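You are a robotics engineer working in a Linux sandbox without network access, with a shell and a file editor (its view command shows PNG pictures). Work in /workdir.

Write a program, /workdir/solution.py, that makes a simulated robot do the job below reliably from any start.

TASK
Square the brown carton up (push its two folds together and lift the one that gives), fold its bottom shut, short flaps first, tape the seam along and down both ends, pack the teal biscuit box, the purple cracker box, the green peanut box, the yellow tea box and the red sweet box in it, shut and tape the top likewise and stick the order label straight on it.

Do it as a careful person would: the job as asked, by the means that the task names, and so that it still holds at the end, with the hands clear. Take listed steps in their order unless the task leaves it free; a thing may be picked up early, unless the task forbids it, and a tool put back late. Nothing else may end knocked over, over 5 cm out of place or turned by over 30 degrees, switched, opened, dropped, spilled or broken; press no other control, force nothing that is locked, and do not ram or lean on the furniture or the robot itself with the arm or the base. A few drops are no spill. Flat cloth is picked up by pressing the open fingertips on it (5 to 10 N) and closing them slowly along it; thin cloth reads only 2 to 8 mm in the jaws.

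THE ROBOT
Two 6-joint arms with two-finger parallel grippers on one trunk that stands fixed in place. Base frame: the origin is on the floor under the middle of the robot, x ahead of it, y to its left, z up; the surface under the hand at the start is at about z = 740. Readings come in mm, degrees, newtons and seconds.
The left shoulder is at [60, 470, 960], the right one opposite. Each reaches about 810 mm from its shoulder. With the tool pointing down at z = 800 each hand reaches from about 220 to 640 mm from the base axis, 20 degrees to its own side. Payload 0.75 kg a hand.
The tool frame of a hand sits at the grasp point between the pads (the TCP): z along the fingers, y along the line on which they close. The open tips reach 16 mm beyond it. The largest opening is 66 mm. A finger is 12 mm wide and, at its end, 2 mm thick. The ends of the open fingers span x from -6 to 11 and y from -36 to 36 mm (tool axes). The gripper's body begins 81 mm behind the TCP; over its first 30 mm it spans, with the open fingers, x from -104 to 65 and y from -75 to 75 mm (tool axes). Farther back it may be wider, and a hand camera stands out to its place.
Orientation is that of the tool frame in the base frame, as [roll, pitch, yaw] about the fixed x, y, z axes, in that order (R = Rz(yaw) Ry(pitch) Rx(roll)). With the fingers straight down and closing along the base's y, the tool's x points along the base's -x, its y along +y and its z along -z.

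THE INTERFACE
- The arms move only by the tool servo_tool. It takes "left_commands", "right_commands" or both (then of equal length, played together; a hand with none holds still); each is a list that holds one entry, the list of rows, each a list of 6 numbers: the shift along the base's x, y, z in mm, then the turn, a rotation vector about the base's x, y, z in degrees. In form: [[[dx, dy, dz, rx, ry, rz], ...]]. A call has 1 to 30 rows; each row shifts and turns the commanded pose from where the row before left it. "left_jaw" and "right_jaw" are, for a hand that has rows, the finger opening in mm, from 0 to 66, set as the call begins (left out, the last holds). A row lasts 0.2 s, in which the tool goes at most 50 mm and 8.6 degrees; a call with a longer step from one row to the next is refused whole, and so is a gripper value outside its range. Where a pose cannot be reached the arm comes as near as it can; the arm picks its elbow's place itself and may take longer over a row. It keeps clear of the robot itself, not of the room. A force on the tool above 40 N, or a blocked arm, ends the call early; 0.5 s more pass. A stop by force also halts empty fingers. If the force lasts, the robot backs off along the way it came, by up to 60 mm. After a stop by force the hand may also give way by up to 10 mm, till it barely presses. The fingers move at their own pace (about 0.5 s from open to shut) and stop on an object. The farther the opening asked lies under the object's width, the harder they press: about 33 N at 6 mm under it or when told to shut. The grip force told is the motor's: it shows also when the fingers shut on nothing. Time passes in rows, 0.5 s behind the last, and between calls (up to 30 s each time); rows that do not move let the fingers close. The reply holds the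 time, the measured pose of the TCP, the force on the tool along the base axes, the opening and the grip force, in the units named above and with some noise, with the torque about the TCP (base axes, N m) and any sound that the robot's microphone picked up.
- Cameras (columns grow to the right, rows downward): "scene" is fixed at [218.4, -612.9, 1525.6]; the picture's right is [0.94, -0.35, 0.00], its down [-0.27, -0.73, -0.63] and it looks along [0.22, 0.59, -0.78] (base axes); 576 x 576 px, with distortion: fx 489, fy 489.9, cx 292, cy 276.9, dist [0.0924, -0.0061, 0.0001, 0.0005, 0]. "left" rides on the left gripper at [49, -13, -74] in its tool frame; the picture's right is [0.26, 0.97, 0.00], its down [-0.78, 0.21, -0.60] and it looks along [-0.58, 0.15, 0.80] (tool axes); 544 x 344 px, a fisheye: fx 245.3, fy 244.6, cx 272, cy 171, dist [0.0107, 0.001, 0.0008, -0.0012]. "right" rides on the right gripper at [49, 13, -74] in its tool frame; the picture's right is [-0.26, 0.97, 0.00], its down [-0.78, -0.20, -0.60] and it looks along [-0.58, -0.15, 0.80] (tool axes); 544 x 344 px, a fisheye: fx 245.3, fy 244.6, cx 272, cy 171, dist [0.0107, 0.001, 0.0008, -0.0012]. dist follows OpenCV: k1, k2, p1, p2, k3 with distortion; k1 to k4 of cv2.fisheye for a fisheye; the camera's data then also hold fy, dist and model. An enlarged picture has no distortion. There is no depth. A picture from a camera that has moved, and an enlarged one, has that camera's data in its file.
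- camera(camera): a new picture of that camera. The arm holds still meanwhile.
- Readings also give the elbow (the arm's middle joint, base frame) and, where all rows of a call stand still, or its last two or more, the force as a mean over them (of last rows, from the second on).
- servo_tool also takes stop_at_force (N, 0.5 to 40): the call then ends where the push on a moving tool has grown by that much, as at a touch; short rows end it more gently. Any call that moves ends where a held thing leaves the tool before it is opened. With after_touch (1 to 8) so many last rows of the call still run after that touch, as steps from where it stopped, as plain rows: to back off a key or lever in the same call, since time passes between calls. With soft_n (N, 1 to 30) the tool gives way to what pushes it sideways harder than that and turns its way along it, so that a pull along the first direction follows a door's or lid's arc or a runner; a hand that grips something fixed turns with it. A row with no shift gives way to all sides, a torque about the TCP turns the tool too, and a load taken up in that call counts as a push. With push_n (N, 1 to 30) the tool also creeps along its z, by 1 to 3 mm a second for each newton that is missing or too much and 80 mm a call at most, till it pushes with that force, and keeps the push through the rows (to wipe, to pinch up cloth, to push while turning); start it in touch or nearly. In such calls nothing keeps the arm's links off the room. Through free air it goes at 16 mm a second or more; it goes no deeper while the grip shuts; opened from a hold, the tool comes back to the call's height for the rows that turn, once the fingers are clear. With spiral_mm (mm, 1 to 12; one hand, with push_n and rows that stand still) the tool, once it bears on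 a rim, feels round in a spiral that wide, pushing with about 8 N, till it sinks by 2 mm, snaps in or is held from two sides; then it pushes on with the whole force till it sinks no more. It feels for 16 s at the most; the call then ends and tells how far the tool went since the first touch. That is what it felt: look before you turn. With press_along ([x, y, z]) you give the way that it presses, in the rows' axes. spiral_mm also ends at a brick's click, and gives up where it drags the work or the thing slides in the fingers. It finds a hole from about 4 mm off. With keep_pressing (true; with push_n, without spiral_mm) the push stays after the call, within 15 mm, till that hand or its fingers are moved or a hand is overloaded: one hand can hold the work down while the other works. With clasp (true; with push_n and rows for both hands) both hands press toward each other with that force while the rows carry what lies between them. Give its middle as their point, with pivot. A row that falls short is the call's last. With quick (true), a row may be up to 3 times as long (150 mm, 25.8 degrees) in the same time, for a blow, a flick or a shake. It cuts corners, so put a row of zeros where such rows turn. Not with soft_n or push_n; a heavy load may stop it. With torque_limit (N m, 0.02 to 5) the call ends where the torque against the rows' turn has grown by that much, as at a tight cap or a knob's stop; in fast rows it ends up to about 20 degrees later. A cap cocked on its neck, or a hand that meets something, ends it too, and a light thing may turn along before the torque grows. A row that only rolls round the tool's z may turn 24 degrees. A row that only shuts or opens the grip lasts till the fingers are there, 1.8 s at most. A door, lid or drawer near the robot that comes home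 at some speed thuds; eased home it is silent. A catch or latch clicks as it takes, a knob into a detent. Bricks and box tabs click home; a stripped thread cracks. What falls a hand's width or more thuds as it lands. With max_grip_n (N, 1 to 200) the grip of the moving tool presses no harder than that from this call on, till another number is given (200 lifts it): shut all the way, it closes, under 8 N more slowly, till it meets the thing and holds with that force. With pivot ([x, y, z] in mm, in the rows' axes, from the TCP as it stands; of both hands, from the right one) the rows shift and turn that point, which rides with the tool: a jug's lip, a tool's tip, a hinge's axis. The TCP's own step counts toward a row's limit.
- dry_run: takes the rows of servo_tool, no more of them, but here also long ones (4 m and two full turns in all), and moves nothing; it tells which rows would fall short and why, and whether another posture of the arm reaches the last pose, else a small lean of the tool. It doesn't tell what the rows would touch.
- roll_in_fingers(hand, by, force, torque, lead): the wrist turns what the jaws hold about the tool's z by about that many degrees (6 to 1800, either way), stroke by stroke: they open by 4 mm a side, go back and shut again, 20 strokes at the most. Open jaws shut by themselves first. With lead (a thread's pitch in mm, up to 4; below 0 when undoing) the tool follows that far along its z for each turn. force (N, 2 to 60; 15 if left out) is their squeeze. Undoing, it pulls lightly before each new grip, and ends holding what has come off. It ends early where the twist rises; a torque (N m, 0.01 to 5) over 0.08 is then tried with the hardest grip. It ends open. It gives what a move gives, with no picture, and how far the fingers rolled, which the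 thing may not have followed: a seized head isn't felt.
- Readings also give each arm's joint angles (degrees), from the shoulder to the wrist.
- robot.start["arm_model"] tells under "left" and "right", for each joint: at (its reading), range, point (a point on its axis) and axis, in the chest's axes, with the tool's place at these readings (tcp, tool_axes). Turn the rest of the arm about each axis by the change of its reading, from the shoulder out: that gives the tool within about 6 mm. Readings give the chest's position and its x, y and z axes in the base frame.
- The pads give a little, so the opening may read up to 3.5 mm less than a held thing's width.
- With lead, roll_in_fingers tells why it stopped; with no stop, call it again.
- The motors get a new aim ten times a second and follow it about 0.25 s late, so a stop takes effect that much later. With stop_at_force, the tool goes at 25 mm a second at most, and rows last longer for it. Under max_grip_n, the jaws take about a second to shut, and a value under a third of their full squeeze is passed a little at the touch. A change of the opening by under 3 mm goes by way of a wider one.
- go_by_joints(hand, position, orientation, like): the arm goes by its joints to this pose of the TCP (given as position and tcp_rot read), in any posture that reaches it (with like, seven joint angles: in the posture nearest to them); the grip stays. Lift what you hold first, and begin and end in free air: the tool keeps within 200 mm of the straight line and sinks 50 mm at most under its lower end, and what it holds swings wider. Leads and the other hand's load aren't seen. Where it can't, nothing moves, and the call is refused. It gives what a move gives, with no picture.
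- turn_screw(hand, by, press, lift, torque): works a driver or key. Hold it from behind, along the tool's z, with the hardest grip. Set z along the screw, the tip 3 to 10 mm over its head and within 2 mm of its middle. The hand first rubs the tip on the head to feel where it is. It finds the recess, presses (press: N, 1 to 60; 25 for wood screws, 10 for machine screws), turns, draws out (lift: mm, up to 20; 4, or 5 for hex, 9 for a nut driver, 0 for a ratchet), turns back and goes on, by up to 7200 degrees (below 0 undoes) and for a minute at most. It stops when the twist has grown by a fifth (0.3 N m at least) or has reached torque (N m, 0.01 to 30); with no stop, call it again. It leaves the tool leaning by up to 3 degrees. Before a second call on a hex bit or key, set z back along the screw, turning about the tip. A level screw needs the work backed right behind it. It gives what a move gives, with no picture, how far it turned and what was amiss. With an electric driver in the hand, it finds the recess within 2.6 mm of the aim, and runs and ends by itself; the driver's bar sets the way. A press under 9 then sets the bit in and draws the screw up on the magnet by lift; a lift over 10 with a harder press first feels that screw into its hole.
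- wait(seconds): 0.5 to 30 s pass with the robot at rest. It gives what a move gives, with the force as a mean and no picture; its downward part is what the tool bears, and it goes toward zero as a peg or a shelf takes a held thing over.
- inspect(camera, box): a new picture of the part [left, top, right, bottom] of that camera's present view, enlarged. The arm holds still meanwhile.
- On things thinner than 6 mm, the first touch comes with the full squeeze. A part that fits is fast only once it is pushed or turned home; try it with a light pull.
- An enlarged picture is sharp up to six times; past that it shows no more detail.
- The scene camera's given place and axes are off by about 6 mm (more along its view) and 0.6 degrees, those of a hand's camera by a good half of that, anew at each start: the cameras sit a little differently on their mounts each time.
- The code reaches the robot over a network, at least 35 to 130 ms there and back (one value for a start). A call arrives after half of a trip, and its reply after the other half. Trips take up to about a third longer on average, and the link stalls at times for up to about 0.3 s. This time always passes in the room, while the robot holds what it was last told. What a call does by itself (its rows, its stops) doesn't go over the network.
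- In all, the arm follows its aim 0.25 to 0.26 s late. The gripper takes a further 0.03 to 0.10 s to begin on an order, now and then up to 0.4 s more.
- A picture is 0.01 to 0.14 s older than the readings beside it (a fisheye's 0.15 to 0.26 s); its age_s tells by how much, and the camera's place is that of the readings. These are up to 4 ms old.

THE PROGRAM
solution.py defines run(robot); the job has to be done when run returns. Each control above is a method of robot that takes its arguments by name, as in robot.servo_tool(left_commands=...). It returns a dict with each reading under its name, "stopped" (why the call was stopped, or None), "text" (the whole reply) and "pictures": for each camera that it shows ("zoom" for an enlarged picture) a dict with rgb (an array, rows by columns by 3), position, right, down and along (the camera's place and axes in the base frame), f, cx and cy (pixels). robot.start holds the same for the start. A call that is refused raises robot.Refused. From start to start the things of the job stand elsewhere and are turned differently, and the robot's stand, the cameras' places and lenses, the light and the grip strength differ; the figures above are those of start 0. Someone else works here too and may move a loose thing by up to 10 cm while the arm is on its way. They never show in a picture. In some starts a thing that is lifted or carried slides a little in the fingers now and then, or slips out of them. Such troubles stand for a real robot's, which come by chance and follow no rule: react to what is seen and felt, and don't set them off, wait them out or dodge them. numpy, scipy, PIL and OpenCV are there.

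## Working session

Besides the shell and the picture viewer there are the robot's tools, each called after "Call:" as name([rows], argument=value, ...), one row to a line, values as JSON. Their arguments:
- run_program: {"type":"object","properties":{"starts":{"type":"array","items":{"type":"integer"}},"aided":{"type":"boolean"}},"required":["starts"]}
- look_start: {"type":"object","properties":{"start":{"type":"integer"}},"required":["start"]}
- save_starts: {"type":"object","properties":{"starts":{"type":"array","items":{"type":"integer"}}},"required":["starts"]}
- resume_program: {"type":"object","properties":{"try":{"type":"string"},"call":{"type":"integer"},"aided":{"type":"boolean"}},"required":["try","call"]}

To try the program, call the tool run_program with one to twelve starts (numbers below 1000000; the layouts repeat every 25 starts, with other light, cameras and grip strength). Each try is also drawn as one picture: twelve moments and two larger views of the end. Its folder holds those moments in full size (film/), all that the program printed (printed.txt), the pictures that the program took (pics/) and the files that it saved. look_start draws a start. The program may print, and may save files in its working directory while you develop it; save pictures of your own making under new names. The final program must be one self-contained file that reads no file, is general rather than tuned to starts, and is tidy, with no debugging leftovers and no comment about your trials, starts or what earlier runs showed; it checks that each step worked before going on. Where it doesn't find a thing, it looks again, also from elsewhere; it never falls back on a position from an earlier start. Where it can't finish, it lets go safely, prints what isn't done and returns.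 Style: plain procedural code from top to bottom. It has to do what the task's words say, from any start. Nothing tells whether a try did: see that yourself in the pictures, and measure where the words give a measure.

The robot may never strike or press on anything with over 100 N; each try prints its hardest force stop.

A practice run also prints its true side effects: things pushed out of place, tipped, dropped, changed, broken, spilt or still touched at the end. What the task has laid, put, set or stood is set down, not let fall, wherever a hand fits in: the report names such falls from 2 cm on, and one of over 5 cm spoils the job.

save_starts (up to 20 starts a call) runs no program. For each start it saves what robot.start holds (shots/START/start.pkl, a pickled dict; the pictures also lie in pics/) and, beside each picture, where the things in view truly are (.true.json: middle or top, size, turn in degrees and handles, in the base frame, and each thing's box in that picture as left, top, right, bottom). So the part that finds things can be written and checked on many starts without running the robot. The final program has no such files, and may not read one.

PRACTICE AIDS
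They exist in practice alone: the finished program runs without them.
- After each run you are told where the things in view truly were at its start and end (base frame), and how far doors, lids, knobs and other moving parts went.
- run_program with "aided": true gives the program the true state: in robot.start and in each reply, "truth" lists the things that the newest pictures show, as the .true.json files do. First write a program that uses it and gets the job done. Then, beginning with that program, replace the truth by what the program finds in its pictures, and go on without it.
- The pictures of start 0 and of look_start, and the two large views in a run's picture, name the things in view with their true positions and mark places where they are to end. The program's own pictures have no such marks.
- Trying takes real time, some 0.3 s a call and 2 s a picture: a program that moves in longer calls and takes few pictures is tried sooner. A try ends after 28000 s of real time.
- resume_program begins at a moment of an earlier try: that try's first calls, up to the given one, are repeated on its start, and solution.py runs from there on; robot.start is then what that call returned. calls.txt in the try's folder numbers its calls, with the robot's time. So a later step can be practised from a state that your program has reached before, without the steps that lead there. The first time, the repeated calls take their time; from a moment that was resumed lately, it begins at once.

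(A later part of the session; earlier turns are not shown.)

```bash
cd /workdir; cat src/00_base.py src/10_robot.py
```

```text
"""Erects a carton, tapes its bottom, packs five boxes, tapes its top and labels it.

Units are mm, degrees and newtons. A pose is a 4x4 matrix in the base frame.
"""
import functools
import itertools
import math
from types import SimpleNamespace

import cv2
import numpy as np
from scipy.sparse import coo_matrix
from scipy.sparse.csgraph import connected_components, dijkstra
from scipy.spatial import cKDTree
from scipy.spatial.transform import Rotation

TABLE = 740.0
ARMS = ("left", "right")
MIRROR = {"left": -1.0, "right": 1.0}
SHOULDER = {"left": np.array([60.0, 470, 960]), "right": np.array([60.0, -470, 960])}
UPPER_ARM, FOREARM, HAND, ELBOW_OFFSET = 305.94, 300.0, 199.7, 11.31
JOINT_LOW = np.array([-175, -104, ELBOW_OFFSET, -175, -105, -175.0])
JOINT_HIGH = np.array([175, 70, 178, 175, 112, 175.0])
STIFFNESS = np.array([62, 220, 230, 60, 100, 20.0])  # N m per radian
SAG = np.array([0, 0.15, 0.15, 0.68, 0.43, 0])  # degrees per N m of the arm's own weight
FRICTION = np.array([0.18, 0.5, 0.42, 0.25, 0.2, 0.25])  # degrees of lag
LOAD_FRICTION = np.array([0, 0.04, 0, 0, 0, 0])  # degrees of lag per N m
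FINGERTIP = np.array([2.5, 0, 16])
UP = np.array([0, 0, 1.0])
PARK = np.array([5, -48, 136, 0, 72, 0.0])
EMPTY = SimpleNamespace(blocks=[], points=np.zeros((0, 3)), weight=0, centre=np.zeros(3), contact=FINGERTIP, seat=0)

S = SimpleNamespace()  # what the program knows about the robot and the things


class Trouble(Exception):
    """A step did not work out."""


# ---------------------------------------------------------------- geometry

def vec(*values):
    return np.array(values, float)


def unit(v):
    v = np.asarray(v, float)
    return v / np.linalg.norm(v, axis=-1, keepdims=True)


def norm(v):
    return np.linalg.norm(v, axis=-1)


def sin(angle):
    return math.sin(math.radians(angle))


def cos(angle):
    return math.cos(math.radians(angle))


def wrap(angle, period=360):
    return (angle + period / 2) % period - period / 2


def heading(v):
    return math.degrees(math.atan2(v[1], v[0]))


def rx(a):
    return np.array([[1, 0, 0], [0, cos(a), -sin(a)], [0, sin(a), cos(a)]])


def ry(a):
    return np.array([[cos(a), 0, sin(a)], [0, 1, 0], [-sin(a), 0, cos(a)]])


def rz(a):
    return np.array([[cos(a), -sin(a), 0], [sin(a), cos(a), 0], [0, 0, 1]])


def rotation(rotvec):
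    return cv2.Rodrigues(np.radians(np.asarray(rotvec, float)))[0]


def rotvec(R):
    return Rotation.from_matrix(R).as_rotvec(degrees=True)


def pose(p=(0, 0, 0), R=np.eye(3)):
    T = np.eye(4)
    T[:3, :3], T[:3, 3] = R, p
    return T


def inverse(T):
    return pose(-T[:3, :3].T @ T[:3, 3], T[:3, :3].T)


def apply(T, points):
    return np.asarray(points, float) @ T[:3, :3].T + T[:3, 3]


def shifted(T, v):
    return pose(T[:3, 3] + v, T[:3, :3])


def about(point, R):
    """The turn R about a point."""
    return pose(point - R @ np.asarray(point, float), R)


def frame(z, y):
    x = unit(np.cross(y, z))
    return np.column_stack([x, np.cross(unit(z), x), unit(z)])


def difference(T0, T1):
    return np.r_[T1[:3, 3] - T0[:3, 3], rotvec(T1[:3, :3] @ T0[:3, :3].T)]


def stepped(T, step):
    return pose(T[:3, 3] + step[:3], rotation(step[3:]) @ T[:3, :3])


def aim(towards, tilt, roll=0):
    """Fingers leaning by tilt from straight down; at roll 0 they close level, camera underneath."""
    return rz(towards) @ ry(-tilt) @ np.diag([-1.0, 1, -1]) @ rz(roll)


def tip(point, R, local=FINGERTIP):
    """The tool pose that has the middle between the fingertips, or another point of the hand, at this point."""
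    return pose(point - R @ local, R)


# ---------------------------------------------------------------- kinematics

def chain(arm, q):
    """The tool pose, and a point on each joint's axis with that axis."""
    s = MIRROR[arm]
    R1 = rz(s * q[0])
    R2 = R1 @ ry(q[1])
    R3 = R2 @ ry(q[2])
    R4 = R3 @ rz(s * q[3])
    R6 = R4 @ ry(q[4]) @ rz(s * q[5])
    elbow = SHOULDER[arm] + R2 @ vec(60, 0, 300)
    wrist = elbow + R3[:, 2] * FOREARM
    points = np.array([SHOULDER[arm], SHOULDER[arm], elbow, wrist, wrist, wrist])
    axes = np.array([s * UP, R1[:, 1], R1[:, 1], s * R3[:, 2], R4[:, 1], s * R6[:, 2]])
    return pose(wrist + R6[:, 2] * HAND, R6), points, axes


def forward(arm, q):
    return chain(arm, q)[0]


def solutions(arm, T):
    """The joint angles for a tool pose, with the wrist bent either way."""
    s = MIRROR[arm]
    w = T[:3, 3] - T[:3, 2] * HAND - SHOULDER[arm]
    c = (w @ w - UPPER_ARM ** 2 - FOREARM ** 2) / (2 * UPPER_ARM * FOREARM)
    if abs(c) > 1:
        return []
    bend = math.degrees(math.acos(c))
    lean = heading((w[2], math.hypot(w[0], w[1]))) - heading((UPPER_ARM + FOREARM * c, FOREARM * sin(bend)))
    M = (rz(heading(w)) @ ry(lean + bend)).T @ T[:3, :3]
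    q4, q6 = heading(M[:, 2]), heading((-M[2, 0], M[2, 1]))
    q5 = math.degrees(math.acos(min(1, max(-1, M[2, 2]))))
    base = (s * heading(w), lean - ELBOW_OFFSET, bend + ELBOW_OFFSET)
    return [vec(*base, s * q4, q5, s * q6), vec(*base, s * wrap(q4 + 180), -q5, s * wrap(q6 + 180))]


def nearest(arm, T, q):
    """The joint angles for a tool pose that follow on from q, or None."""
    options = [q + wrap(k - q) for k in solutions(arm, T)]
    return min(options, key=lambda k: np.abs(k - q).sum(), default=None)


def margin(q):
    """How far the joints are from their limits."""
    return min((q - JOINT_LOW).min(), (JOINT_HIGH - q).min())


def torques(arm, q, force, local):
    """The joint torques (N m) with which a point of the hand presses with this force."""
    T, points, axes = chain(arm, q)
    return (np.cross(apply(T, local) - points, force) * axes).sum(1) / 1000


def weight_torques(arm, q):
    T, points, axes = chain(arm, q)
    shoulder, elbow, wrist = points[1:4]
    masses = ((7.8, shoulder + 0.7 * (elbow - shoulder), 2), (7.4, elbow + 0.55 * (wrist - elbow), 3),
              (7.6, apply(T, (-7, 0, -104)), 6))
    return sum((np.cross(at - points, UP * newtons) * axes).sum(1) * (np.arange(6) < joints)
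               for newtons, at, joints in masses) / 1000


# ---------------------------------------------------------------- moving the soft arms

def call(name, **arguments):
    reply = getattr(S.robot, name)(**arguments)
    if "left_position" in reply:
        S.reading = reply
    return reply


def read_pose(arm):
    R = Rotation.from_euler("xyz", S.reading[arm + "_tcp_rot"], degrees=True).as_matrix()
    return pose(S.reading[arm + "_position"], R)


def read_joints(arm):
    return np.delete(np.array(S.reading[arm + "_joint angles"], float), 2)


def where(arm):
    """Where the tool truly is."""
    q = read_joints(arm)
    return forward(arm, q + S.offset[arm]) @ inverse(forward(arm, q)) @ read_pose(arm)


def goal(arm):
    """Where the tool was last sent, without the lead that makes it press."""
    return forward(arm, S.q[arm])


def opening(arm):
    return S.reading[arm + "_gripper_width"]


def felt(arm):
    return np.array(S.reading[arm + "_contact_force"], float)


def restart_from_reading(arm):
    S.command[arm] = read_pose(arm)
    S.q[arm] = read_joints(arm) + S.offset[arm]
    S.force[arm] = np.zeros(3)
    S.trim[arm] = np.zeros(6)


def fix_command(arm):
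    """Makes the robot's command equal to the one that is kept here. Only in free air."""
    T = S.command[arm]
    call("go_by_joints", hand=arm, position=T[:3, 3].tolist(), like=list(S.reading[arm + "_joint angles"]),
         orientation=Rotation.from_matrix(T[:3, :3]).as_euler("xyz", degrees=True).tolist())


def take_over(robot):
    """Sets both arms' commands to known poses."""
    S.robot, S.reading = robot, robot.start
    S.offset, S.mount, S.trim, S.slack = ({arm: np.zeros(6) for arm in ARMS} for _ in range(4))
    S.load = dict.fromkeys(ARMS, EMPTY)
    S.command, S.q, S.force = {}, {}, {}
    S.scene_error, S.room, S.boxes = np.zeros(6), furniture(), {}
    for arm in ARMS:
        restart_from_reading(arm)
    for arm in ARMS:
        fix_command(arm)


def pressing(target, force):
    """A waypoint at which the hand presses on the work with this force."""
    return target, np.asarray(force, float)


def spell_out(starts, paths, speed, turn):
    """Rows of (joint angles, force) for each arm. Poses are joined by straight lines, joint angles evenly."""
    rows = {arm: [starts[arm]] for arm in paths}
    for k in range(max(map(len, paths.values()))):
        legs, count = {}, 1
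        for arm, path in paths.items():
            point = path[min(k, len(path) - 1)]
            target, force = point if isinstance(point, tuple) else (point, np.zeros(3))
            q0, force0 = rows[arm][-1]
            T0 = forward(arm, q0)
            if target.ndim == 1:
                way = [forward(arm, q0 + (target - q0) * t) for t in np.linspace(0, 1, 9)]
                steps = 8 * np.array([difference(a, b) for a, b in zip(way, way[1:])])
                size = max(norm(steps[:, :3]).max() / speed, norm(steps[:, 3:]).max() / turn,
                           np.abs(target - q0).max() / (1.5 * turn))
                step = target - q0
            else:
                step = difference(T0, target)
                size = max(norm(step[:3]) / speed, norm(step[3:]) / turn)
            count = max(count, math.ceil(size - 1e-6), math.ceil(norm(force - force0) / 6))
            legs[arm] = target.ndim, q0, T0, step, force0, force
        for arm, (kind, q0, T0, step, force0, force) in legs.items():
            for t in np.arange(1, count + 1) / count:
                q = q0 + step * t if kind == 1 else nearest(arm, stepped(T0, step * t), rows[arm][-1][0])
                if q is None:
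                    raise Trouble(f"the {arm} arm does not reach")
                rows[arm].append((q, force0 + (force - force0) * t))
    return rows


def servo_pose(arm, q, force, slack, trim):
    """The command that brings the arm to q against its weight, its friction and the work."""
    load = S.load[arm]
    weight = weight_torques(arm, q)
    work = torques(arm, q, force, load.contact) + torques(arm, q, UP * load.weight, load.centre)
    lead = SAG * weight + np.degrees(work / STIFFNESS) + (FRICTION + LOAD_FRICTION * np.abs(weight)) * slack
    return forward(arm, q - S.offset[arm] + trim + lead)


def move(left=None, right=None, speed=36, turn=7, jaws=None, hold=0, **limits):
    """Runs the arms through their waypoints together. Tells why it was stopped, if it was."""
    paths = {arm: path if isinstance(path, list) else [path]
             for arm, path in zip(ARMS, (left, right)) if path is not None}
    rows = spell_out({arm: (S.q[arm], S.force[arm]) for arm in paths}, paths, speed, turn)
    plan, last = [], {arm: (S.command[arm], S.slack[arm], S.trim[arm]) for arm in paths}
    for k in range(1, len(next(iter(rows.values())))):
        now = {}
        for arm in paths:
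            q, force = rows[arm][k]
            change = q - rows[arm][k - 1][0]
            slack = np.clip(last[arm][1] + change / 0.25, -1, 1)
            trim = last[arm][2] * np.exp(-np.abs(change) / 15)
            now[arm] = servo_pose(arm, q, force, slack, trim), slack, trim
        steps = {arm: difference(last[arm][0], now[arm][0]) for arm in paths}
        parts = max(1, *(math.ceil(max(norm(s[:3]) / 49, norm(s[3:]) / 8.5)) for s in steps.values()))
        plan += [{arm: (steps[arm] / parts, *now[arm], *rows[arm][k]) for arm in paths}] * parts
        last = now
    plan += [{arm: (np.zeros(6), *plan[-1][arm][1:]) for arm in paths}] * hold
    for first in range(0, len(plan), 30):
        batch = plan[first:first + 30]
        arguments = {arm + "_commands": [[row[arm][0].tolist() for row in batch]] for arm in paths}
        arguments.update({arm + "_jaw": float(width) for arm, width in (jaws or {}).items()})
        for arm in paths:
            for row in batch:
                S.command[arm] = stepped(S.command[arm], row[arm][0])
            S.slack[arm], S.trim[arm], S.q[arm], S.force[arm] = batch[-1][arm][2:]
        reply = call("servo_tool", **arguments, **limits)
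        if reply["stopped"] or "out of reach" in reply["text"]:
            for arm in paths:
                restart_from_reading(arm)
            return reply["stopped"] or "out of reach"
    return None


def go(arm, path, jaw=None, **options):
    return move(**{arm: path}, jaws=None if jaw is None else {arm: jaw}, **options)


def settle(*arms, within=2.0):
    """Trims the commands till the hands, in free air, truly are where they were sent."""
    for _ in range(3):
        off = [arm for arm in arms if norm(where(arm)[:3, 3] - goal(arm)[:3, 3]) > within]
        if not off:
            return
        for arm in off:
            reached = nearest(arm, where(arm), S.q[arm])
            error = S.q[arm] - (read_joints(arm) + S.offset[arm] if reached is None or abs(reached[4]) < 15 else reached)
            error[np.abs(error) < (0.08, 0.08, 0.1, 0.25, 0.25, 0.4)] = 0
            reverses = error * S.slack[arm] < 0
            S.trim[arm] = S.trim[arm] + error * np.where(reverses, 0.5, 1)
            S.slack[arm] = np.where(error == 0, S.slack[arm], np.sign(error))
        move(**{arm: pressing(S.q[arm], S.force[arm]) for arm in off})


def posture(arm, T):
    """The joint angles for a tool pose that keep farthest from the limits."""
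    options = sorted(solutions(arm, T), key=lambda q: abs(q[3]) + 0.5 * abs(q[5]) + 1000 * (margin(q) < 2))
    if not options or margin(options[0]) < 2:
        raise Trouble(f"the {arm} arm does not reach")
    return options[0]
```

```bash
cd /workdir; cat src/15_room.py src/30_things.py
```

```text
# ---------------------------------------------------------------- keeping clear of things

def block(T, size):
    return SimpleNamespace(pose=T, half=vec(*size) / 2)


def between(low, high):
    return block(pose((vec(*low) + high) / 2), vec(*high) - low)


def placed(T, blocks):
    return [block(T @ b.pose, 2 * b.half) for b in blocks]


def surface(blocks, step=17):
    """Points all over the blocks."""
    points = [np.zeros((0, 3))]
    for b in blocks:
        grid = np.array(list(itertools.product(*(np.linspace(-1, 1, math.ceil(2 * h / step) + 1) for h in b.half))))
        points.append(apply(b.pose, grid[(np.abs(grid) == 1).any(1)] * b.half))
    return np.vstack(points)


def furniture():
    poster = pose((810, 0, 850), frame((-0.87, 0, 0.49), (0, 1, 0)))
    return {"table": [between((255, -1500, TABLE - 100), (1000, 1500, TABLE))],
            "bench": [between((-300, -900, 0), (172, 900, 832))],
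            "poster": placed(poster, [between((-130, -1500, -100), (260, 1500, 0))])}


def hand_blocks(arm):
    """The gripper's body with both cameras and the wrist, in the tool frame."""
    return [between((-23, -75, -99), (19, 75, -75)), between((-40, -22, -135), (28, 22, -95)),
            block(pose((-90, 0, -116), ry(24)), (48, 50, 26)), between((-70, -12, -135), (-40, 12, -112)),
            block(pose((40, 13 * MIRROR[arm], -83)), (46, 22, 20)), between((-34, -34, -222), (34, 34, -135))]


@functools.cache
def hand_points(arm, jaw):
    fingers = [(x, side * (jaw / 2 + y), 16 - back) for back in range(0, 90, 8) for side in (-1, 1)
               for x in (-3 - min(0.38 * back, 26), 8 + min(0.27 * back, 18))
               for y in (0.07 * back, 2 + min(0.42 * back, 22))]
    return np.vstack([fingers, surface(hand_blocks(arm))])


def arm_blocks(arm, q, jaw):
    """The whole arm with its load, in the base frame."""
    T, joints, axes = chain(arm, q)
    links = [block(pose((a + b) / 2, frame(b - a, axes[1])), (width, width, norm(b - a) + 40))
             for a, b, width in ((joints[1], joints[2], 90), (joints[2], joints[3], 60))]
    fingers = [between((-6 - x, -jaw / 2 - y, z - 30), (10 + x, jaw / 2 + y, z))
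               for x, y, z in ((6, 10, 16), (16, 20, -14), (20, 24, -44))]
    return links + placed(T, hand_blocks(arm) + fingers + S.load[arm].blocks)


def stacked(blocks):
    poses = np.array([b.pose for b in blocks])
    return poses[:, :3, :3], np.einsum("bji,bj->bi", poses[:, :3, :3], poses[:, :3, 3]), np.array([b.half for b in blocks])


def obstacles(arm, ignore=()):
    other = ARMS[arm == "left"]
    room = {**S.room, other: arm_blocks(other, S.q[other], opening(other))}
    return stacked([b for name, blocks in room.items() if name not in ignore for b in blocks])


def distances(points, stack):
    """For each of the stacked blocks the distance of the nearest point; negative inside."""
    axes, centres, half = stack
    out = np.abs(points @ axes - centres[:, None]) - half[:, None]
    return (norm(np.maximum(out, 0)) + np.minimum(out.max(-1), 0)).min(1)


def free_round(name, blocks):
    """How far a thing would be from the others if it took up these blocks."""
    others = [b for thing, parts in S.room.items() if thing not in (name, "table") for b in parts]
    return distances(surface(blocks, 25), stacked(others)).min()


def clearance(arm, q, stack, jaw, load=EMPTY):
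    T, joints, _ = chain(arm, q)
    points = apply(T, np.vstack([hand_points(arm, round(jaw)), load.points]))
    near = distances(points[::12], stack) < 110
    hand = distances(points, [part[near] for part in stack]).min(initial=60)
    return min(hand, distances(np.linspace(joints[2], joints[3], 8), stack).min() - 32)


def follow(arm, q, way):
    """The joint angles along straight lines through the poses, or None where the arm cannot do that smoothly."""
    path = [q]
    for start, end in zip(way, way[1:]):
        step = difference(start, end)
        count = math.ceil(max(norm(step[:3]) / 25, norm(step[3:]) / 8, 1))
        for t in np.arange(1, count + 1) / count:
            path.append(nearest(arm, stepped(start, step * t), path[-1]))
            if path[-1] is None or np.abs(path[-1] - path[-2]).max() > 30:
                return None
    return path


def ease(path):
    """How far, in degrees, a path keeps from the joints' limits, the straight elbow and the straight wrist."""
    path = np.array(path)
    return min(margin(path), path[:, 2].min() - ELBOW_OFFSET - 12, 2 * np.abs(path[:, 4]).min() - 10)


def choose(arm, options, jaw, ignore=(), load=EMPTY, least=3):
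    """The best of several options, each with a way of poses and a cost; None if the arm can follow none of them.

    The option is given its first and last joint angles and a score.
    """
    stack, paths, best = obstacles(arm, ignore), [], None
    for option in options:
        for q in solutions(arm, option.way[0]):
            path = follow(arm, q, option.way) if ease([q]) > 4 else None
            if path and ease(path) > 4:
                paths.append((min(ease(path), 14) - 0.02 * (abs(q[3]) + abs(q[5]) / 2) - option.cost, path, option))
    for merit, path, option in sorted(paths, key=lambda entry: -entry[0]):
        if best and merit + 16 <= best.score:
            break
        room = 16
        for q in path[::-1]:
            room = min(room, clearance(arm, q, stack, jaw, load)) if room >= least else room
        if room >= least and (not best or merit + room > best.score):
            best = SimpleNamespace(**vars(option), first=path[0], last=path[-1], score=merit + room)
    return best


def option(way, cost=0.0, **more):
    return SimpleNamespace(way=way, cost=cost, **more)


def route(arm, target, jaw):
    """Joint angles to go through on the way to the target: the shortest clear way over a few likely postures."""
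    stack, load, start = obstacles(arm), S.load[arm], S.q[arm]
    ends = [(forward(arm, q)[:3, 3], clearance(arm, q, stack, jaw, load)) for q in (start, target)]

    def clear(q):
        T = forward(arm, q)
        wanted = min(26, *(room - 3 + 0.12 * norm(T[:3, 3] - at) for at, room in ends))
        return seated(T, load) and clearance(arm, q, stack, jaw, load) > wanted

    def length(a, b):
        return max(norm(forward(arm, a)[:3, 3] - forward(arm, b)[:3, 3]), 3.5 * np.abs(a - b).max())

    nodes, random = [start, target], np.random.default_rng(0)
    for q in (start, target):
        T = forward(arm, q)
        ways_out = [UP * 40, UP * 90, UP * 170, UP * 260, -T[:3, 2] * 50, UP * 80 - T[:3, 2] * 100]
        nodes += [nearest(arm, shifted(T, out), q) for out in ways_out]
    for _ in range(70):
        nodes.append(start + (target - start) * random.random() + random.normal((0, -20, 0, 0, 0, 0), (22, 20, 22, 30, 30, 30)))
    nodes = nodes[:2] + [q for q in nodes[2:] + [PARK] if q is not None and margin(q) > 4 and clear(q)]
    costs = np.array([[length(a, b) + 40 for b in nodes] for a in nodes])
    proven = set()
    while True:
        before = dijkstra(costs, indices=1, return_predecessors=True)[1]
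        if before[0] < 0:
            raise Trouble(f"the {arm} arm finds no clear way")
        path = [0]
        while path[-1] != 1:
            path.append(before[path[-1]])
        for i, j in zip(path, path[1:]):
            steps = np.linspace(nodes[i], nodes[j], math.ceil(costs[i, j] / 18) + 1)[1:-1]
            if (i, j) not in proven and not all(map(clear, random.permutation(steps))):
                costs[i, j] = costs[j, i] = np.inf
                break
            proven.add((i, j))
        else:
            return [nodes[i] for i in path[1:]]


def run_way(arm, path, jaw=None, **options):
    """Like go, for a way on which nothing should stop the hand."""
    reason = go(arm, path, jaw, **options)
    if reason:
        raise Trouble(f"the {arm} arm was stopped: {reason}")


def both(left, right, **options):
    reason = move(left, right, **options)
    if reason:
        raise Trouble(f"the arms were stopped: {reason}")


def travel(arm, target, jaw=None, speed=38):
    """Takes the arm through free air to these joint angles."""
    run_way(arm, route(arm, target, max(opening(arm), jaw or 0)), jaw, speed=speed, turn=speed / 5)


def park(*arms):
    for arm in arms:
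        if np.abs(S.q[arm] - PARK).max() > 1:
            travel(arm, PARK)


def approach(arm, options, jaw, what, ignore=(), least=3):
    """Takes the arm to the beginning of the best option and returns that."""
    best = choose(arm, options, jaw, ignore, S.load[arm], least)
    if not best:
        raise Trouble(f"the {arm} hand cannot get at {what}")
    travel(arm, best.first, None if S.load[arm].blocks else jaw)
    return best


def load_of(blocks, weight, centre, contact=FINGERTIP, seat=0):
    """What a hand carries, in its tool frame. With seat (1 or -1) its weight has to turn it that way round y."""
    return SimpleNamespace(blocks=blocks, points=surface(blocks, 22), weight=weight, centre=centre, contact=contact, seat=seat)


def seated(T, load):
    return load.seat * np.cross(T[:3, :3] @ load.centre, -UP * load.weight) @ T[:3, 1] > -90


# ---------------------------------------------------------------- the things
# A standing carton's frame lies on the table under its middle: u (x) along it to the left, v (y) towards the robot.

HALF_LONG, HALF_WIDE, HEIGHT, CARD, FLAP = 113.5, 78.5, 115, 3.5, 76
LEGS = 74  # how much higher it stands while it is bottom up, on its open top flaps
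RIGHT_END, LEFT_END, NEAR, FAR = range(4)
SIDES = ((180, 111.75, 109, 147), (0, 111.75, 109, 147), (90, 76.75, 113, 224), (-90, 76.75, 113, 224))  # way out, reach, hinge height, width
BOXES = {"teal": vec(115, 50, 36), "purple": vec(110, 48, 40), "green": vec(90, 45, 34),
         "yellow": vec(80, 52, 42), "red": vec(70, 40, 26)}
LABEL, LABEL_HEIGHT = vec(114, 76), 815
ROLL, ROLLER, ROLLER_RADIUS, GUN_HEIGHT = vec(35.5, 8.5, 0), vec(141.5, -50.5, 0), 12, 769
GUN = [block(pose(ROLL - UP * 2, rz(a)), (106, 42, 54)) for a in (0, 45, 90, 135)] + [
    between((-154, -28, -15), (-33, -7, 15)), between((129, -62, -29), (153, -24, 29)), between((60, -55, -29), (135, -20, 25))]


def on_table(x, y, turn, height=0):
    return pose((x, y, TABLE + height), rz(turn))


def turn_of(T):
    return heading(T[:3, 0])


def standing(W, legs, flaps=(0, 0, 0, 0)):
    return SimpleNamespace(pose=W, legs=legs, flaps=list(flaps))


def flap_frame(carton, side, angle):
    """On the middle of a flap's hinge: x out of its outer face, z towards its free edge."""
    way_out, reach, height, _ = SIDES[side]
    return carton.pose @ pose(UP * (carton.legs + height), rz(way_out)) @ pose((reach, 0, 0), ry(-angle))


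def carton_blocks(carton):
    blocks = [block(carton.pose @ pose(UP * (carton.legs + CARD)), (2 * HALF_LONG, 2 * HALF_WIDE, 2 * CARD))]
    for side, angle in enumerate(carton.flaps):
        height, width = carton.legs + SIDES[side][2], SIDES[side][3]
        blocks.append(block(flap_frame(carton, side, 0) @ pose(-UP * height / 2), (CARD, width + CARD, height)))
        blocks.append(block(flap_frame(carton, side, angle) @ pose(UP * FLAP / 2), (CARD, width, FLAP)))
    return blocks


def note_carton(carton):
    S.carton, S.room["carton"] = carton, carton_blocks(carton)
    return carton


def note_box(name, T):
    S.boxes[name], S.room[name] = T, [block(T, BOXES[name])]
    return T


def note_gun(G):
    S.gun, S.room["gun"] = G, placed(G, GUN)
    return G


def note_neighbours(G):
    """The things of another job stand to the right of the gun: a low tray in front, taller parts behind it."""
    y = G[1, 3]
    S.room["neighbours"] = [between((200, -1200, 700), (900, y - 90, 792)), between((480, -1200, 700), (900, y - 108, 862))]


def note_label(L):
    """The label's frame has x along it, away from the end that overhangs the feeder."""
    S.label, S.room["feeder"] = L, placed(L, [between((-36, -58, -75), (88, 58, 0)), between((-57, -38, -2), (0, 38, 0))])
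    return L


def tube_walls(tube):
    """The four walls of the lying carton, flaps included: each with x along the tube and z outwards."""
    rise = vec(0, -cos(tube.angle), sin(tube.angle)) * 150
    corners = [vec(0, 110, CARD), vec(0, -110, CARD), vec(0, -110, CARD) + rise, vec(0, 110, CARD) + rise]
    return [(tube.pose @ pose((a + b) / 2, frame(np.cross((1, 0, 0), b - a), b - a)), norm(b - a))
            for a, b in zip(corners, corners[1:] + corners[:1])]


def note_tube(tube):
    S.tube = tube
    S.room["carton"] = [block(T @ pose(UP * CARD / 2), (HEIGHT + 2 * LEGS, width, CARD)) for T, width in tube_walls(tube)]
    return tube
```

```bash
cd /workdir; cat src/40_square.py exp/sq2.py; cat runs/010_start2/printed.txt | head -60; ls runs/010_start2 runs/021_start2
```

```text
# ---------------------------------------------------------------- squaring the carton up
# A lying carton's frame is on the table under its lowest wall, with x towards its top end and y towards the left fold.
# Its angle is that of the short walls: 2 when flat, 90 when square.

TIP_CORNERS = np.array([(x, y, 16) for x in (-3, 8) for y in (-2, 2)], float)
OPENING = ((2, 15), (7, 15), (14, 15), (24, 14), (30, 10), (40, 7), (50, 5), (60, 4), (70, 4), (82, 3))  # angle, squeeze
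LANDING_GAP, OVERFOLDING = 8, (88, 100, 112, 124, 135, 142)


def shoved(angle, give):
    """How far the carton has gone to the right by this angle. At first the right hand shoves it up to the left one."""
    return give * np.interp(angle, (40, 82), (0, 1)) - LANDING_GAP


@functools.cache
def leaning_away(angle, towards, least, roll):
    """The left hand's steepest orientation in which its body clears the wall at this angle."""
    for tilt in range(least, 50, 3):
        R = aim(towards, tilt, roll)
        body = apply(tip(vec(0, 0, 0), R), surface(hand_blocks("left")))
        if (body[body[:, 2] < 160 * sin(angle)] @ vec(0, sin(angle), cos(angle))).min(initial=0) > -4:
            break
    return R


def left_fold_way(tube, give, along, towards, tilt, roll):
    """The closed fingertips stand against the left fold and lean away from the wall as it rises."""
    def at(angle, gap=0.0):
        R = leaning_away(min(round(angle, -1) + 10, 85), towards, tilt, roll)
        corners, height = TIP_CORNERS @ R.T, np.interp(angle, (40, 50, 82), (0, 4, 10) if give else (0, 0, 0))
        fold = 110 + CARD * sin(angle) - height * cos(angle) - shoved(angle, give)
        return tube.pose @ pose(vec(along, fold + gap, height) - (0, corners[:, 1].min(), corners[:, 2].min()), R)

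    landing = at(tube.angle)
    return [shifted(landing, UP * 70), landing, *map(at, opening_angles(tube)), shifted(at(82, 30), UP * 70)]


def opening_angles(tube):
    return [tube.angle] + [angle for angle, _ in OPENING if angle > tube.angle + 3]


def right_fold_way(tube, give, along, first_tilt, last_tilt):
    """The side of the closed fingers takes the right fold up, leans over it, and presses it on past square and back."""
    def at(angle, gap=0.0):
        tilt = np.interp(angle, (24, 40, 60, 82, 112, 135), (first_tilt, 0, -16, -25, -27, last_tilt))
        R = ry(-np.interp(angle, (100, 135), (0, 20))) @ aim(np.interp(angle, (24, 100), (75, 85)), tilt)
        fold = vec(along, -111.5 - 150 * cos(angle) - shoved(angle, give) - gap, max(5.5 + 150 * sin(angle), 8.5))
        return tube.pose @ tip(fold, R, vec(-6, 0, 8))

    landing = at(tube.angle, 2 * LANDING_GAP)
    return [shifted(landing, UP * 70), landing, *map(at, opening_angles(tube) + [*OVERFOLDING, 120, 100, 85]), shifted(at(85, 40), UP * 50)]


def right_fold_options(tube):
    return [option(right_fold_way(tube, give, along, first, last), give / 12 + abs(along) / 10 + (10 - first) / 5 + (last + 27) / 3, give=give, along=along)
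            for give in (0, 50, 100, 150) for along in (0, -30, 30) for first in (10, -5) for last in (-27, -12)]


def left_fold_options(tube, give, middle):
    options = []
    for along, towards, tilt, roll in itertools.product((45, 20, -5, -30, -52, -80), (-85, -70, -55), (-5, 12, 21, 30), (0, 90, -90, 180)):
        overhang = sin(tilt) * (4 if roll % 180 else 11)
        cost = abs(along - middle) / 12 + 8 * (along < -55) + 3 * max(0, overhang - 2.5) + abs(tilt - 12) / 8 + abs(towards + 80) / 15
        options.append(option(left_fold_way(tube, give, along, towards, tilt, roll), cost))
    return options


def shove_tube(tube):
    """Pushes the flat carton a little towards the left arm."""
    ways = [right_fold_way(tube, 0, along, 10, -27)[:2] for along in (45, 20, 0)]
    above, landing = approach("right", [option(way, k) for k, way in enumerate(ways)], 0, "the right fold", ["carton", "table"], least=-3).way
    settle("right")
    run_way("right", pressing(landing, -UP * 5), speed=10, hold=1)
    pushed = shifted(landing, tube.pose[:3, 1] * 42)
    run_way("right", [pressing(pushed, tube.pose[:3, 1] * 3 - UP * 2), shifted(pushed, UP * 60 - tube.pose[:3, 1] * 10)], speed=8)
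    park("right")


def square_up():
    """Squeezes the two folds and lifts the right one. The card springs back, so it is folded past square and held."""
    tube = find_tube()
    for _ in range(2):
        if not choose("left", left_fold_options(tube, 0, 0) + left_fold_options(tube, 100, 0), 0, ["carton", "table"], least=-3):
            shove_tube(tube)
            tube = find_tube()
    best = approach("right", right_fold_options(tube), 0, "the right fold", ["carton", "table"], least=-3)
    left = approach("left", left_fold_options(tube, best.give, best.along), 0, "the left fold", ["carton", "table"], least=-3).way
    right, across, angles = best.way, tube.pose[:3, 1], opening_angles(tube)
    both(shifted(left[1], UP * 18), shifted(right[1], UP * 18), speed=20)
    settle(*ARMS)
    both(pressing(left[1], -UP * 11), pressing(right[1], -UP * 11 * (tube.angle < 5)), speed=5, hold=1)
    mark("landed")
    left = [shifted(T, UP * (where("left") - left[1])[2, 3]) for T in left]
    squeezes = np.interp(angles, *zip(*OPENING))
    left_steps = [pressing(T, -across * f - UP * (0.65 * f if angle < 45 or not best.give else 0)) for T, f, angle in zip(left[2:], squeezes, angles)]
    right_steps = [pressing(T, across * f - UP * (4 if angle < 5 else max(0, angle - 24) * f / 40)) for T, f, angle in zip(right[2:], squeezes, angles)]
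    both([pressing(left[1], -UP * 4), left_steps[0]], [pressing(right[1], -UP * 4 * (tube.angle < 5)), right_steps[0]], speed=4, hold=2)
    mark("squeezed")
    for l, r in zip(left_steps[1:], right_steps[1:]):
        both(l, r, speed=7, turn=4)
        mark("opening")
    square, *past, back1, back2, back3, away = right[2 + len(angles):]
    run_way("right", pressing(square, across * 3 - UP * 14), speed=8, hold=1)
    mark("pressed")
    run_way("left", left[-1], speed=20)
    S.room["carton"] = placed(tube.pose, [between((-132, -114 - best.give, 0), (132, 114 - best.give, 157))])
    park("left")
    for T in past:
        run_way("right", pressing(T, across - UP * 10), speed=10, turn=3)
        mark("past")
    call("wait", seconds=8)
    run_way("right", [back1, back2, back3, away], speed=12)
    mark("squared")
    park("right")


# ---------------------------------------------------------------- standing it bottom up

HALF_TUBE = HEIGHT / 2 + LEGS
TUBE = 2 * vec(HALF_TUBE, HALF_LONG, HALF_WIDE)


def flap_grasp(oblique, pitch):
    """The fingers above and below the upper bottom flap, relative to the tube's middle."""
    return about((-108, 0, 76.75), ry(pitch)) @ pose((-108, -15, 76.75), frame((cos(oblique), sin(oblique), 0), (0, 0, -1)))


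def standing_options(tube, place):
    """Lifted, the tube comes into line with the fingers. It may land leaning, to rock upright between the loosened fingers."""
    def held_at(angle, share, above, pull):
        K = stepped(tube.pose, difference(tube.pose, place @ pose(R=rz(-90))) * share) @ pose((-HALF_WIDE * share, 0, above))
        K = K @ pose(R=ry(angle)) @ pose((-HALF_TUBE * share, 0, HALF_WIDE))
        return shifted(K, (-pull * sin(180 * share), 0, HALF_TUBE * (1 - share) * sin(angle)))

    options = []
    for oblique, pitch, pull, lean in itertools.product((0, 20, 35), (15, 25), (0, 40), (0, 9, 18)):
        grasp, inline = tube.pose @ pose(UP * HALF_WIDE) @ flap_grasp(oblique, pitch), flap_grasp(oblique, -3)
        swing = [held_at((90 - lean) * t, t, above, pull) @ flap_grasp(oblique, np.interp(t, (0, 0.45), (pitch, -3)))
                 for t, above in ((0, 22), (0.22, 24), (0.45, 24), (0.67, 24), (0.84, 24), (1, 18), (1, 0))]
        upright = pose((held_at(90, 1, 0, 0) @ inline)[:3, 3], swing[-1][:3, :3])
        room = free_round("carton", [block(T @ inverse(inline), TUBE) for T in swing[2:]])
        if room > 3:
            cost = abs(oblique - 20) / 8 + (pitch - 15) / 3 + pull / 20 + lean / 4 + max(0, 20 - room)
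            options.append(option([grasp @ pose((0, 0, -60)), grasp, *swing, upright, upright @ pose((0, 0, -62))], cost, to_tool=inverse(inline)))
    return options


def stand_up(place):
    best = approach("right", standing_options(find_tube(), place), 50, "the bottom flap", ["carton"])
    before, grasp, *swing, down, upright, away = best.way
    settle("right", within=3)
    run_way("right", grasp, speed=18)
    run_way("right", grasp, 0, hold=3)
    mark("pinched")
    S.load["right"] = load_of([block(best.to_tool, TUBE)], 1.5, best.to_tool[:3, 3])
    run_way("right", swing, speed=13, turn=5)
    settle("right", within=3)
    mark("swung")
    run_way("right", down, speed=6, hold=1)
    mark("down")
    S.load["right"] = EMPTY
    run_way("right", [down, down, upright], 26, speed=7)
    run_way("right", upright, 54, hold=1)
    mark("upright")
    run_way("right", away, speed=15)
    note_carton(standing(place, LEGS))
def run(robot):
    resume(robot, '067_start2', 41)
    for F, tilt, roll, down, rt in ((15, 12, 0, 5, 10), (9, 12, 0, 5, 10), (15, 30, 90, 5, 10), (22, 30, 90, 5, 10), (15, -5, 0, 5, 10), (15, 12, 0, 5, -5), (15, 12, 0, 5, 24), (15, 21, 90, 5, 10)):
        tube = S.tube if len(LOG) < 45 or MOCK[0] else note_tube(true_tube()); tube.angle = 2; across = tube.pose[:3, 1]
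        tube.pose = tube.pose
        right = approach('right', [option(right_fold_way(tube, 0, 0, rt, -27)[:5])], 0, 'r', ['carton', 'table', 'gun'], least=-30).way
        left = approach('left', [option(left_fold_way(tube, 0, 15, -75, tilt, roll)[:5])], 0, 'l', ['carton', 'table', *BOXES], least=-30).way
        both(shifted(left[1], UP * 18), shifted(right[1], UP * 18), speed=20); settle(*ARMS)
        both(pressing(left[1], -UP * 8), pressing(right[1], -UP * 6), speed=5, hold=1)
        if len(LOG) < 60 and not MOCK[0]: close_up(apply(tube.pose, (0, -60, 0)), 480)
        L = shifted(left[1], UP * (where('left') - left[1])[2, 3]); hold = pressing(L, -across * F - UP * down)
        both([pressing(L, -UP * down)] * 2 + [hold], [pressing(right[1], -UP * 3), pressing(right[2], across * 2 - UP * 2), pressing(right[2], across * F - UP * 2)], speed=5, hold=2)
        show(f'{F} {tilt} {roll} {down} {rt}', W=tube.pose); o = ''
        for T in right[3:5]:
            both(hold, pressing(T, across * F), speed=7, hold=1)
            if not MOCK[0]: o += f" {true_tube().angle} z{apply(where('right'), FINGERTIP)[2] - 740:.0f}"
        print('    ->', o)
        both([hold, pressing(L, -UP * 2), shifted(L, across * 8), shifted(L, UP * 60)], [pressing(right[2], across * F), right[2], right[1], right[0]], speed=10)
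        if not MOCK[0] and true_tube().pose[1, 3] > 58:
            run_way('left', [shifted(L, across * 8 + UP * 20), shifted(L, across * 8), pressing(shifted(L, -across * 22), -across * 2), shifted(L, UP * 60)], speed=10)
[16] f15 t=19.0 |L p[435.1 172.2 753.3] e[29.4 46.1 -0.2] er[0.6 0.3 5.2] F[ 1.7 18.6  9.1] w0.0 |R p[ 423.6 -213.4  760.7] e[  6.9 -43.4 -19.8] er[-2.4  4.  -3.2] F[  0.2 -17.4  -7.4] w0.0
     carton [436.0, 55.0, 742.0] yaw -92.0 tilt 0 baB=0 leB=0 riB=-0 leT=0 bw=177 lw=3 rw=3
[17] f15 t=20.1 |L p[435.1 172.  753.3] e[29.4 45.9 -0.2] er[0.6 0.3 5.2] F[-2.4 21.   6.5] w0.0 |R p[ 424.7 -212.4  772.2] e[  8.3 -42.4 -18.2] er[-2.2  3.7 -3.3] F[  1.1 -15.7  -6.9] w0.0
     carton [436.0, 55.0, 742.0] yaw -92.0 tilt 0 baB=0 leB=0 riB=-0 leT=0 bw=173 lw=7 rw=7
[18] f15 t=21.4 |L p[434.4 170.8 753.4] e[28.7 44.7 -0.1] er[0.6 0.4 5.1] F[-5.8 22.8  8.2] w0.0 |R p[ 425.2 -210.7  789.5] e[  9.2 -40.8 -15.8] er[-2.1  3.3 -3.3] F[ -0.1 -16.1  -5.6] w0.0
     carton [436.0, 53.0, 742.0] yaw -92.0 tilt 0 baB=0 leB=0 riB=-0 leT=0 bw=166 lw=14 rw=14
[19] f17 t=22.4 |L p[434.4 170.7 753.4] e[28.7 44.6 -0.1] er[0.6 0.4 5.1] F[-4.7 22.1  8.1] w0.0 |R p[ 425.4 -210.3  790.8] e[ 12.4 -45.8 -15.4] er[-2.4  3.5 -3.6] F[ -2.4 -17.3  -4.5] w0.0
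     carton [436.0, 53.0, 742.0] yaw -92.0 tilt 0 baB=0 leB=0 riB=-0 leT=0 bw=166 lw=14 rw=14
[20] f17 t=23.8 |L p[434.4 170.6 753.4] e[28.7 44.5 -0.1] er[0.6 0.4 5.1] F[-3.6 23.3  8.7] w0.0 |R p[ 425.9 -202.5  814.8] e[ 13.7 -38.  -11.1] er[-2.   2.8 -3.3] F[  0.8 -15.2  -2.6] w0.0
     carton [436.0, 53.0, 742.0] yaw -92.0 tilt 0 baB=0 leB=0 riB=-0 leT=0 bw=156 lw=24 rw=24
runs/010_start2:
calls.txt
film
film.png
log.pkl
pics
printed.txt
solution.py

runs/021_start2:
calls.txt
film
film.png
log.pkl
pics
printed.txt
solution.py
```

```bash
cd /workdir; cat runs/069_start2/printed.txt | cut -c1-330; echo; sed -n '/^def run/,$p' runs/010_start2/solution.py; echo; sed -n '/^def run/,$p' runs/009_start2/solution.py; cat runs/009_start2/printed.txt | cut -c1-250
```

```text
[49] 15 12 0 5 10 |L [ 19 126   0] e[4 2 0] r1 F[-6 24 10] w0 |R [  -4 -255    1] e[-2  5 -1] r1 F[ -8 -21   9] w0
    ->  2.0 z11 2.0 z31
[60] 9 12 0 5 10 |L [ 14 125   0] e[-1  1  0] r0 F[-6 16 14] w0 |R [  -6 -256    1] e[-4  4 -1] r1 F[ -8 -14   6] w0
    ->  2.0 z14 2.0 z32
[71] 15 30 90 5 10 |L [ 22 124  -1] e[3 3 0] r1 F[-5 20 10] w0 |R [  -5 -254    1] e[-3  6 -1] r1 F[ -8 -21   8] w0
    ->  2.0 z13 2.0 z34
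  [81] STOP stopped in row 11 (left hand): the arm was blocked (hand on something outside); the commanded pose is now the measured one
Traceback (most recent call last):
  File "solution.py", line 1933, in run
    both([pressing(L, -UP * down)] * 2 + [hold], [pressing(right[1], -UP * 3), pressing(right[2], across * 2 - UP * 2), pressing(right[2], across * F - UP * 2)], speed=5, hold=2)
    ~~~~^^^^^^^^^^^^^^^^^^^^^^^^^^^^^^^^^^^^^^^^^^^^^^^^^^^^^^^^^^^^^^^^^^^^^^^^^^^^^^^^^^^^^^^^^^^^^^^^^^^^^^^^^^^^^^^^^^^^^^^^^^^^^^^^^^^^^^^^^^^^^^^^^^^^^^^^^^^^^^^^^^^^^^^^^^
  File "solution.py", line 553, in both
    raise Trouble(f"the arms were stopped: {reason}")
<run_path>.Trouble: the arms were stopped: stopped in row 11 (left hand): the arm was blocked (hand on something outside); the commanded pose is now the measured one

def run(robot):
    d=resume(robot,'009',15)
    RL=aim(-60,12);RR=aim(70,10)
    for f,h in ((15,15),(15,25),(15,40),(17,40),(17,60)):
        d.path(left=push('left',tip(A(436,161,742),RL),A(0,-15,-10)),right=push('right',tip(A(436,-211,742+h),RR),A(0,f,0)),v=8,hold=1,tag=f'f{f}');d.carton()
        if d.r['stopped']: break
    d.zoom(A(434,-25,760),500);d.zoom(A(434,-210,780),150)
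    d.save()

def run(robot):
    d=resume(robot,'006',10)
    RL=aim(-60,12);RR=aim(70,10)
    d.path(left=push('left',tip(A(436,178,742),RL),A(0,0,-5)),right=push('right',tip(A(436,-226,742),RR),A(0,0,-5)),v=8,hold=1,tag='dn')
    d.path(left=push('left',tip(A(436,161,742),RL),A(0,0,-5)),right=push('right',tip(A(436,-211,742),RR),A(0,0,-5)),v=8,hold=1,tag='dn')
    for f,h in ((5,0),(10,0),(15,0),(20,0),(25,0),(25,20),(30,20),(34,20)):
        d.path(left=push('left',tip(A(436,161,742),RL),A(0,-f,-6)),right=push('right',tip(A(436,-211,742+h),RR),A(0,f,-5 if h==0 else 0)),v=8,hold=1,tag=f'f{f}');d.carton()
        if d.r['stopped']: break
    d.zoom(A(434,-25,760),500);d.zoom(A(434,-210,760),150)
    d.save()
[11] dn t=12.4 |L p[427.9 184.5 753.8] e[-3.8  2.9  2.1] er[-0.9  0.   0.1] F[-8.3  5.4  4.7] w0.0 |R p[ 428.  -231.9  758.6] e[-4.1 -3.3  6.1] er[0.9 1.1 0.1] F[-6.8 -4.1  3.7] w0.0
[12] dn t=13.7 |L p[433.5 176.9 753.8] e[ 1.8 12.1  2.4] er[-0.4  0.6  0.7] F[-7.7  9.5 10.4] w0.0 |R p[ 431.2 -227.7  758. ] e[ -0.9 -13.9   5.7] er[ 0.   1.6 -1.1] F[-10.9 -12.7  14.7] w0.0
[13] f5 t=14.9 |L p[433.4 174.6 753.6] e[ 9.4 23.3  0.6] er[0.2 0.5 2.3] F[-3.3 11.3  7. ] w0.0 |R p[ 426.7 -211.1  758.2] e[  0.2 -11.1   3.5] er[ 0.   1.3 -0.7] F[-2.9 -6.   6.4] w0.0
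     carton [435.0, 58.0, 742.0] yaw -91.0 tilt 0 baB=0 frB=0 leB=0 frT=0 leT=0 bw=178 lw=2
[14] f10 t=16.3 |L p[433.9 174.1 753.7] e[17.3 36.8 -2.2] er[0.8 0.8 3.7] F[-7.1 20.2  6.7] w0.0 |R p[ 426.5 -211.5  758.3] e[  6.1 -25.2   1.2] er[-0.6  1.9 -1.9] F[ -8.6 -14.7   5.6] w0.0
     carton [436.0, 57.0, 742.0] yaw -91.0 tilt 0 baB=0 frB=0 leB=0 frT=0 leT=0 bw=178 lw=2
[15] f15 t=17.6 |L p[434.4 174.1 753.5] e[25.8 50.6 -5.5] er[1.7 1.2 5.2] F[-2.1 21.8  4.1] w0.0 |R p[ 426.7 -211.6  758.2] e[ 12.9 -38.8  -1.4] er[-1.2  2.2 -3. ] F[ -3.8 -18.8   6.8] w0.0
     carton [436.0, 57.0, 742.0] yaw -91.0 tilt 0 baB=0 frB=0 leB=0 frT=0 leT=0 bw=178 lw=2
[16] f20 t=19.0 |L p[434.8 174.1 753.8] e[34.7 64.2 -8.3] er[2.3 1.7 6.9] F[-3.6  2.5  1.1] w0.0 |R p[ 426.8 -211.7  758.4] e[ 20.1 -52.3  -3.7] er[-1.9  2.5 -4.5] F[-0.3 -0.4  0. ] w0.0 STOP stopped in row 4 (left hand): the arm was blocked (hand on
     carton [436.0, 57.0, 742.0] yaw -91.0 tilt 0 baB=0 frB=0 leB=0 frT=0 leT=0 bw=178 lw=2
```

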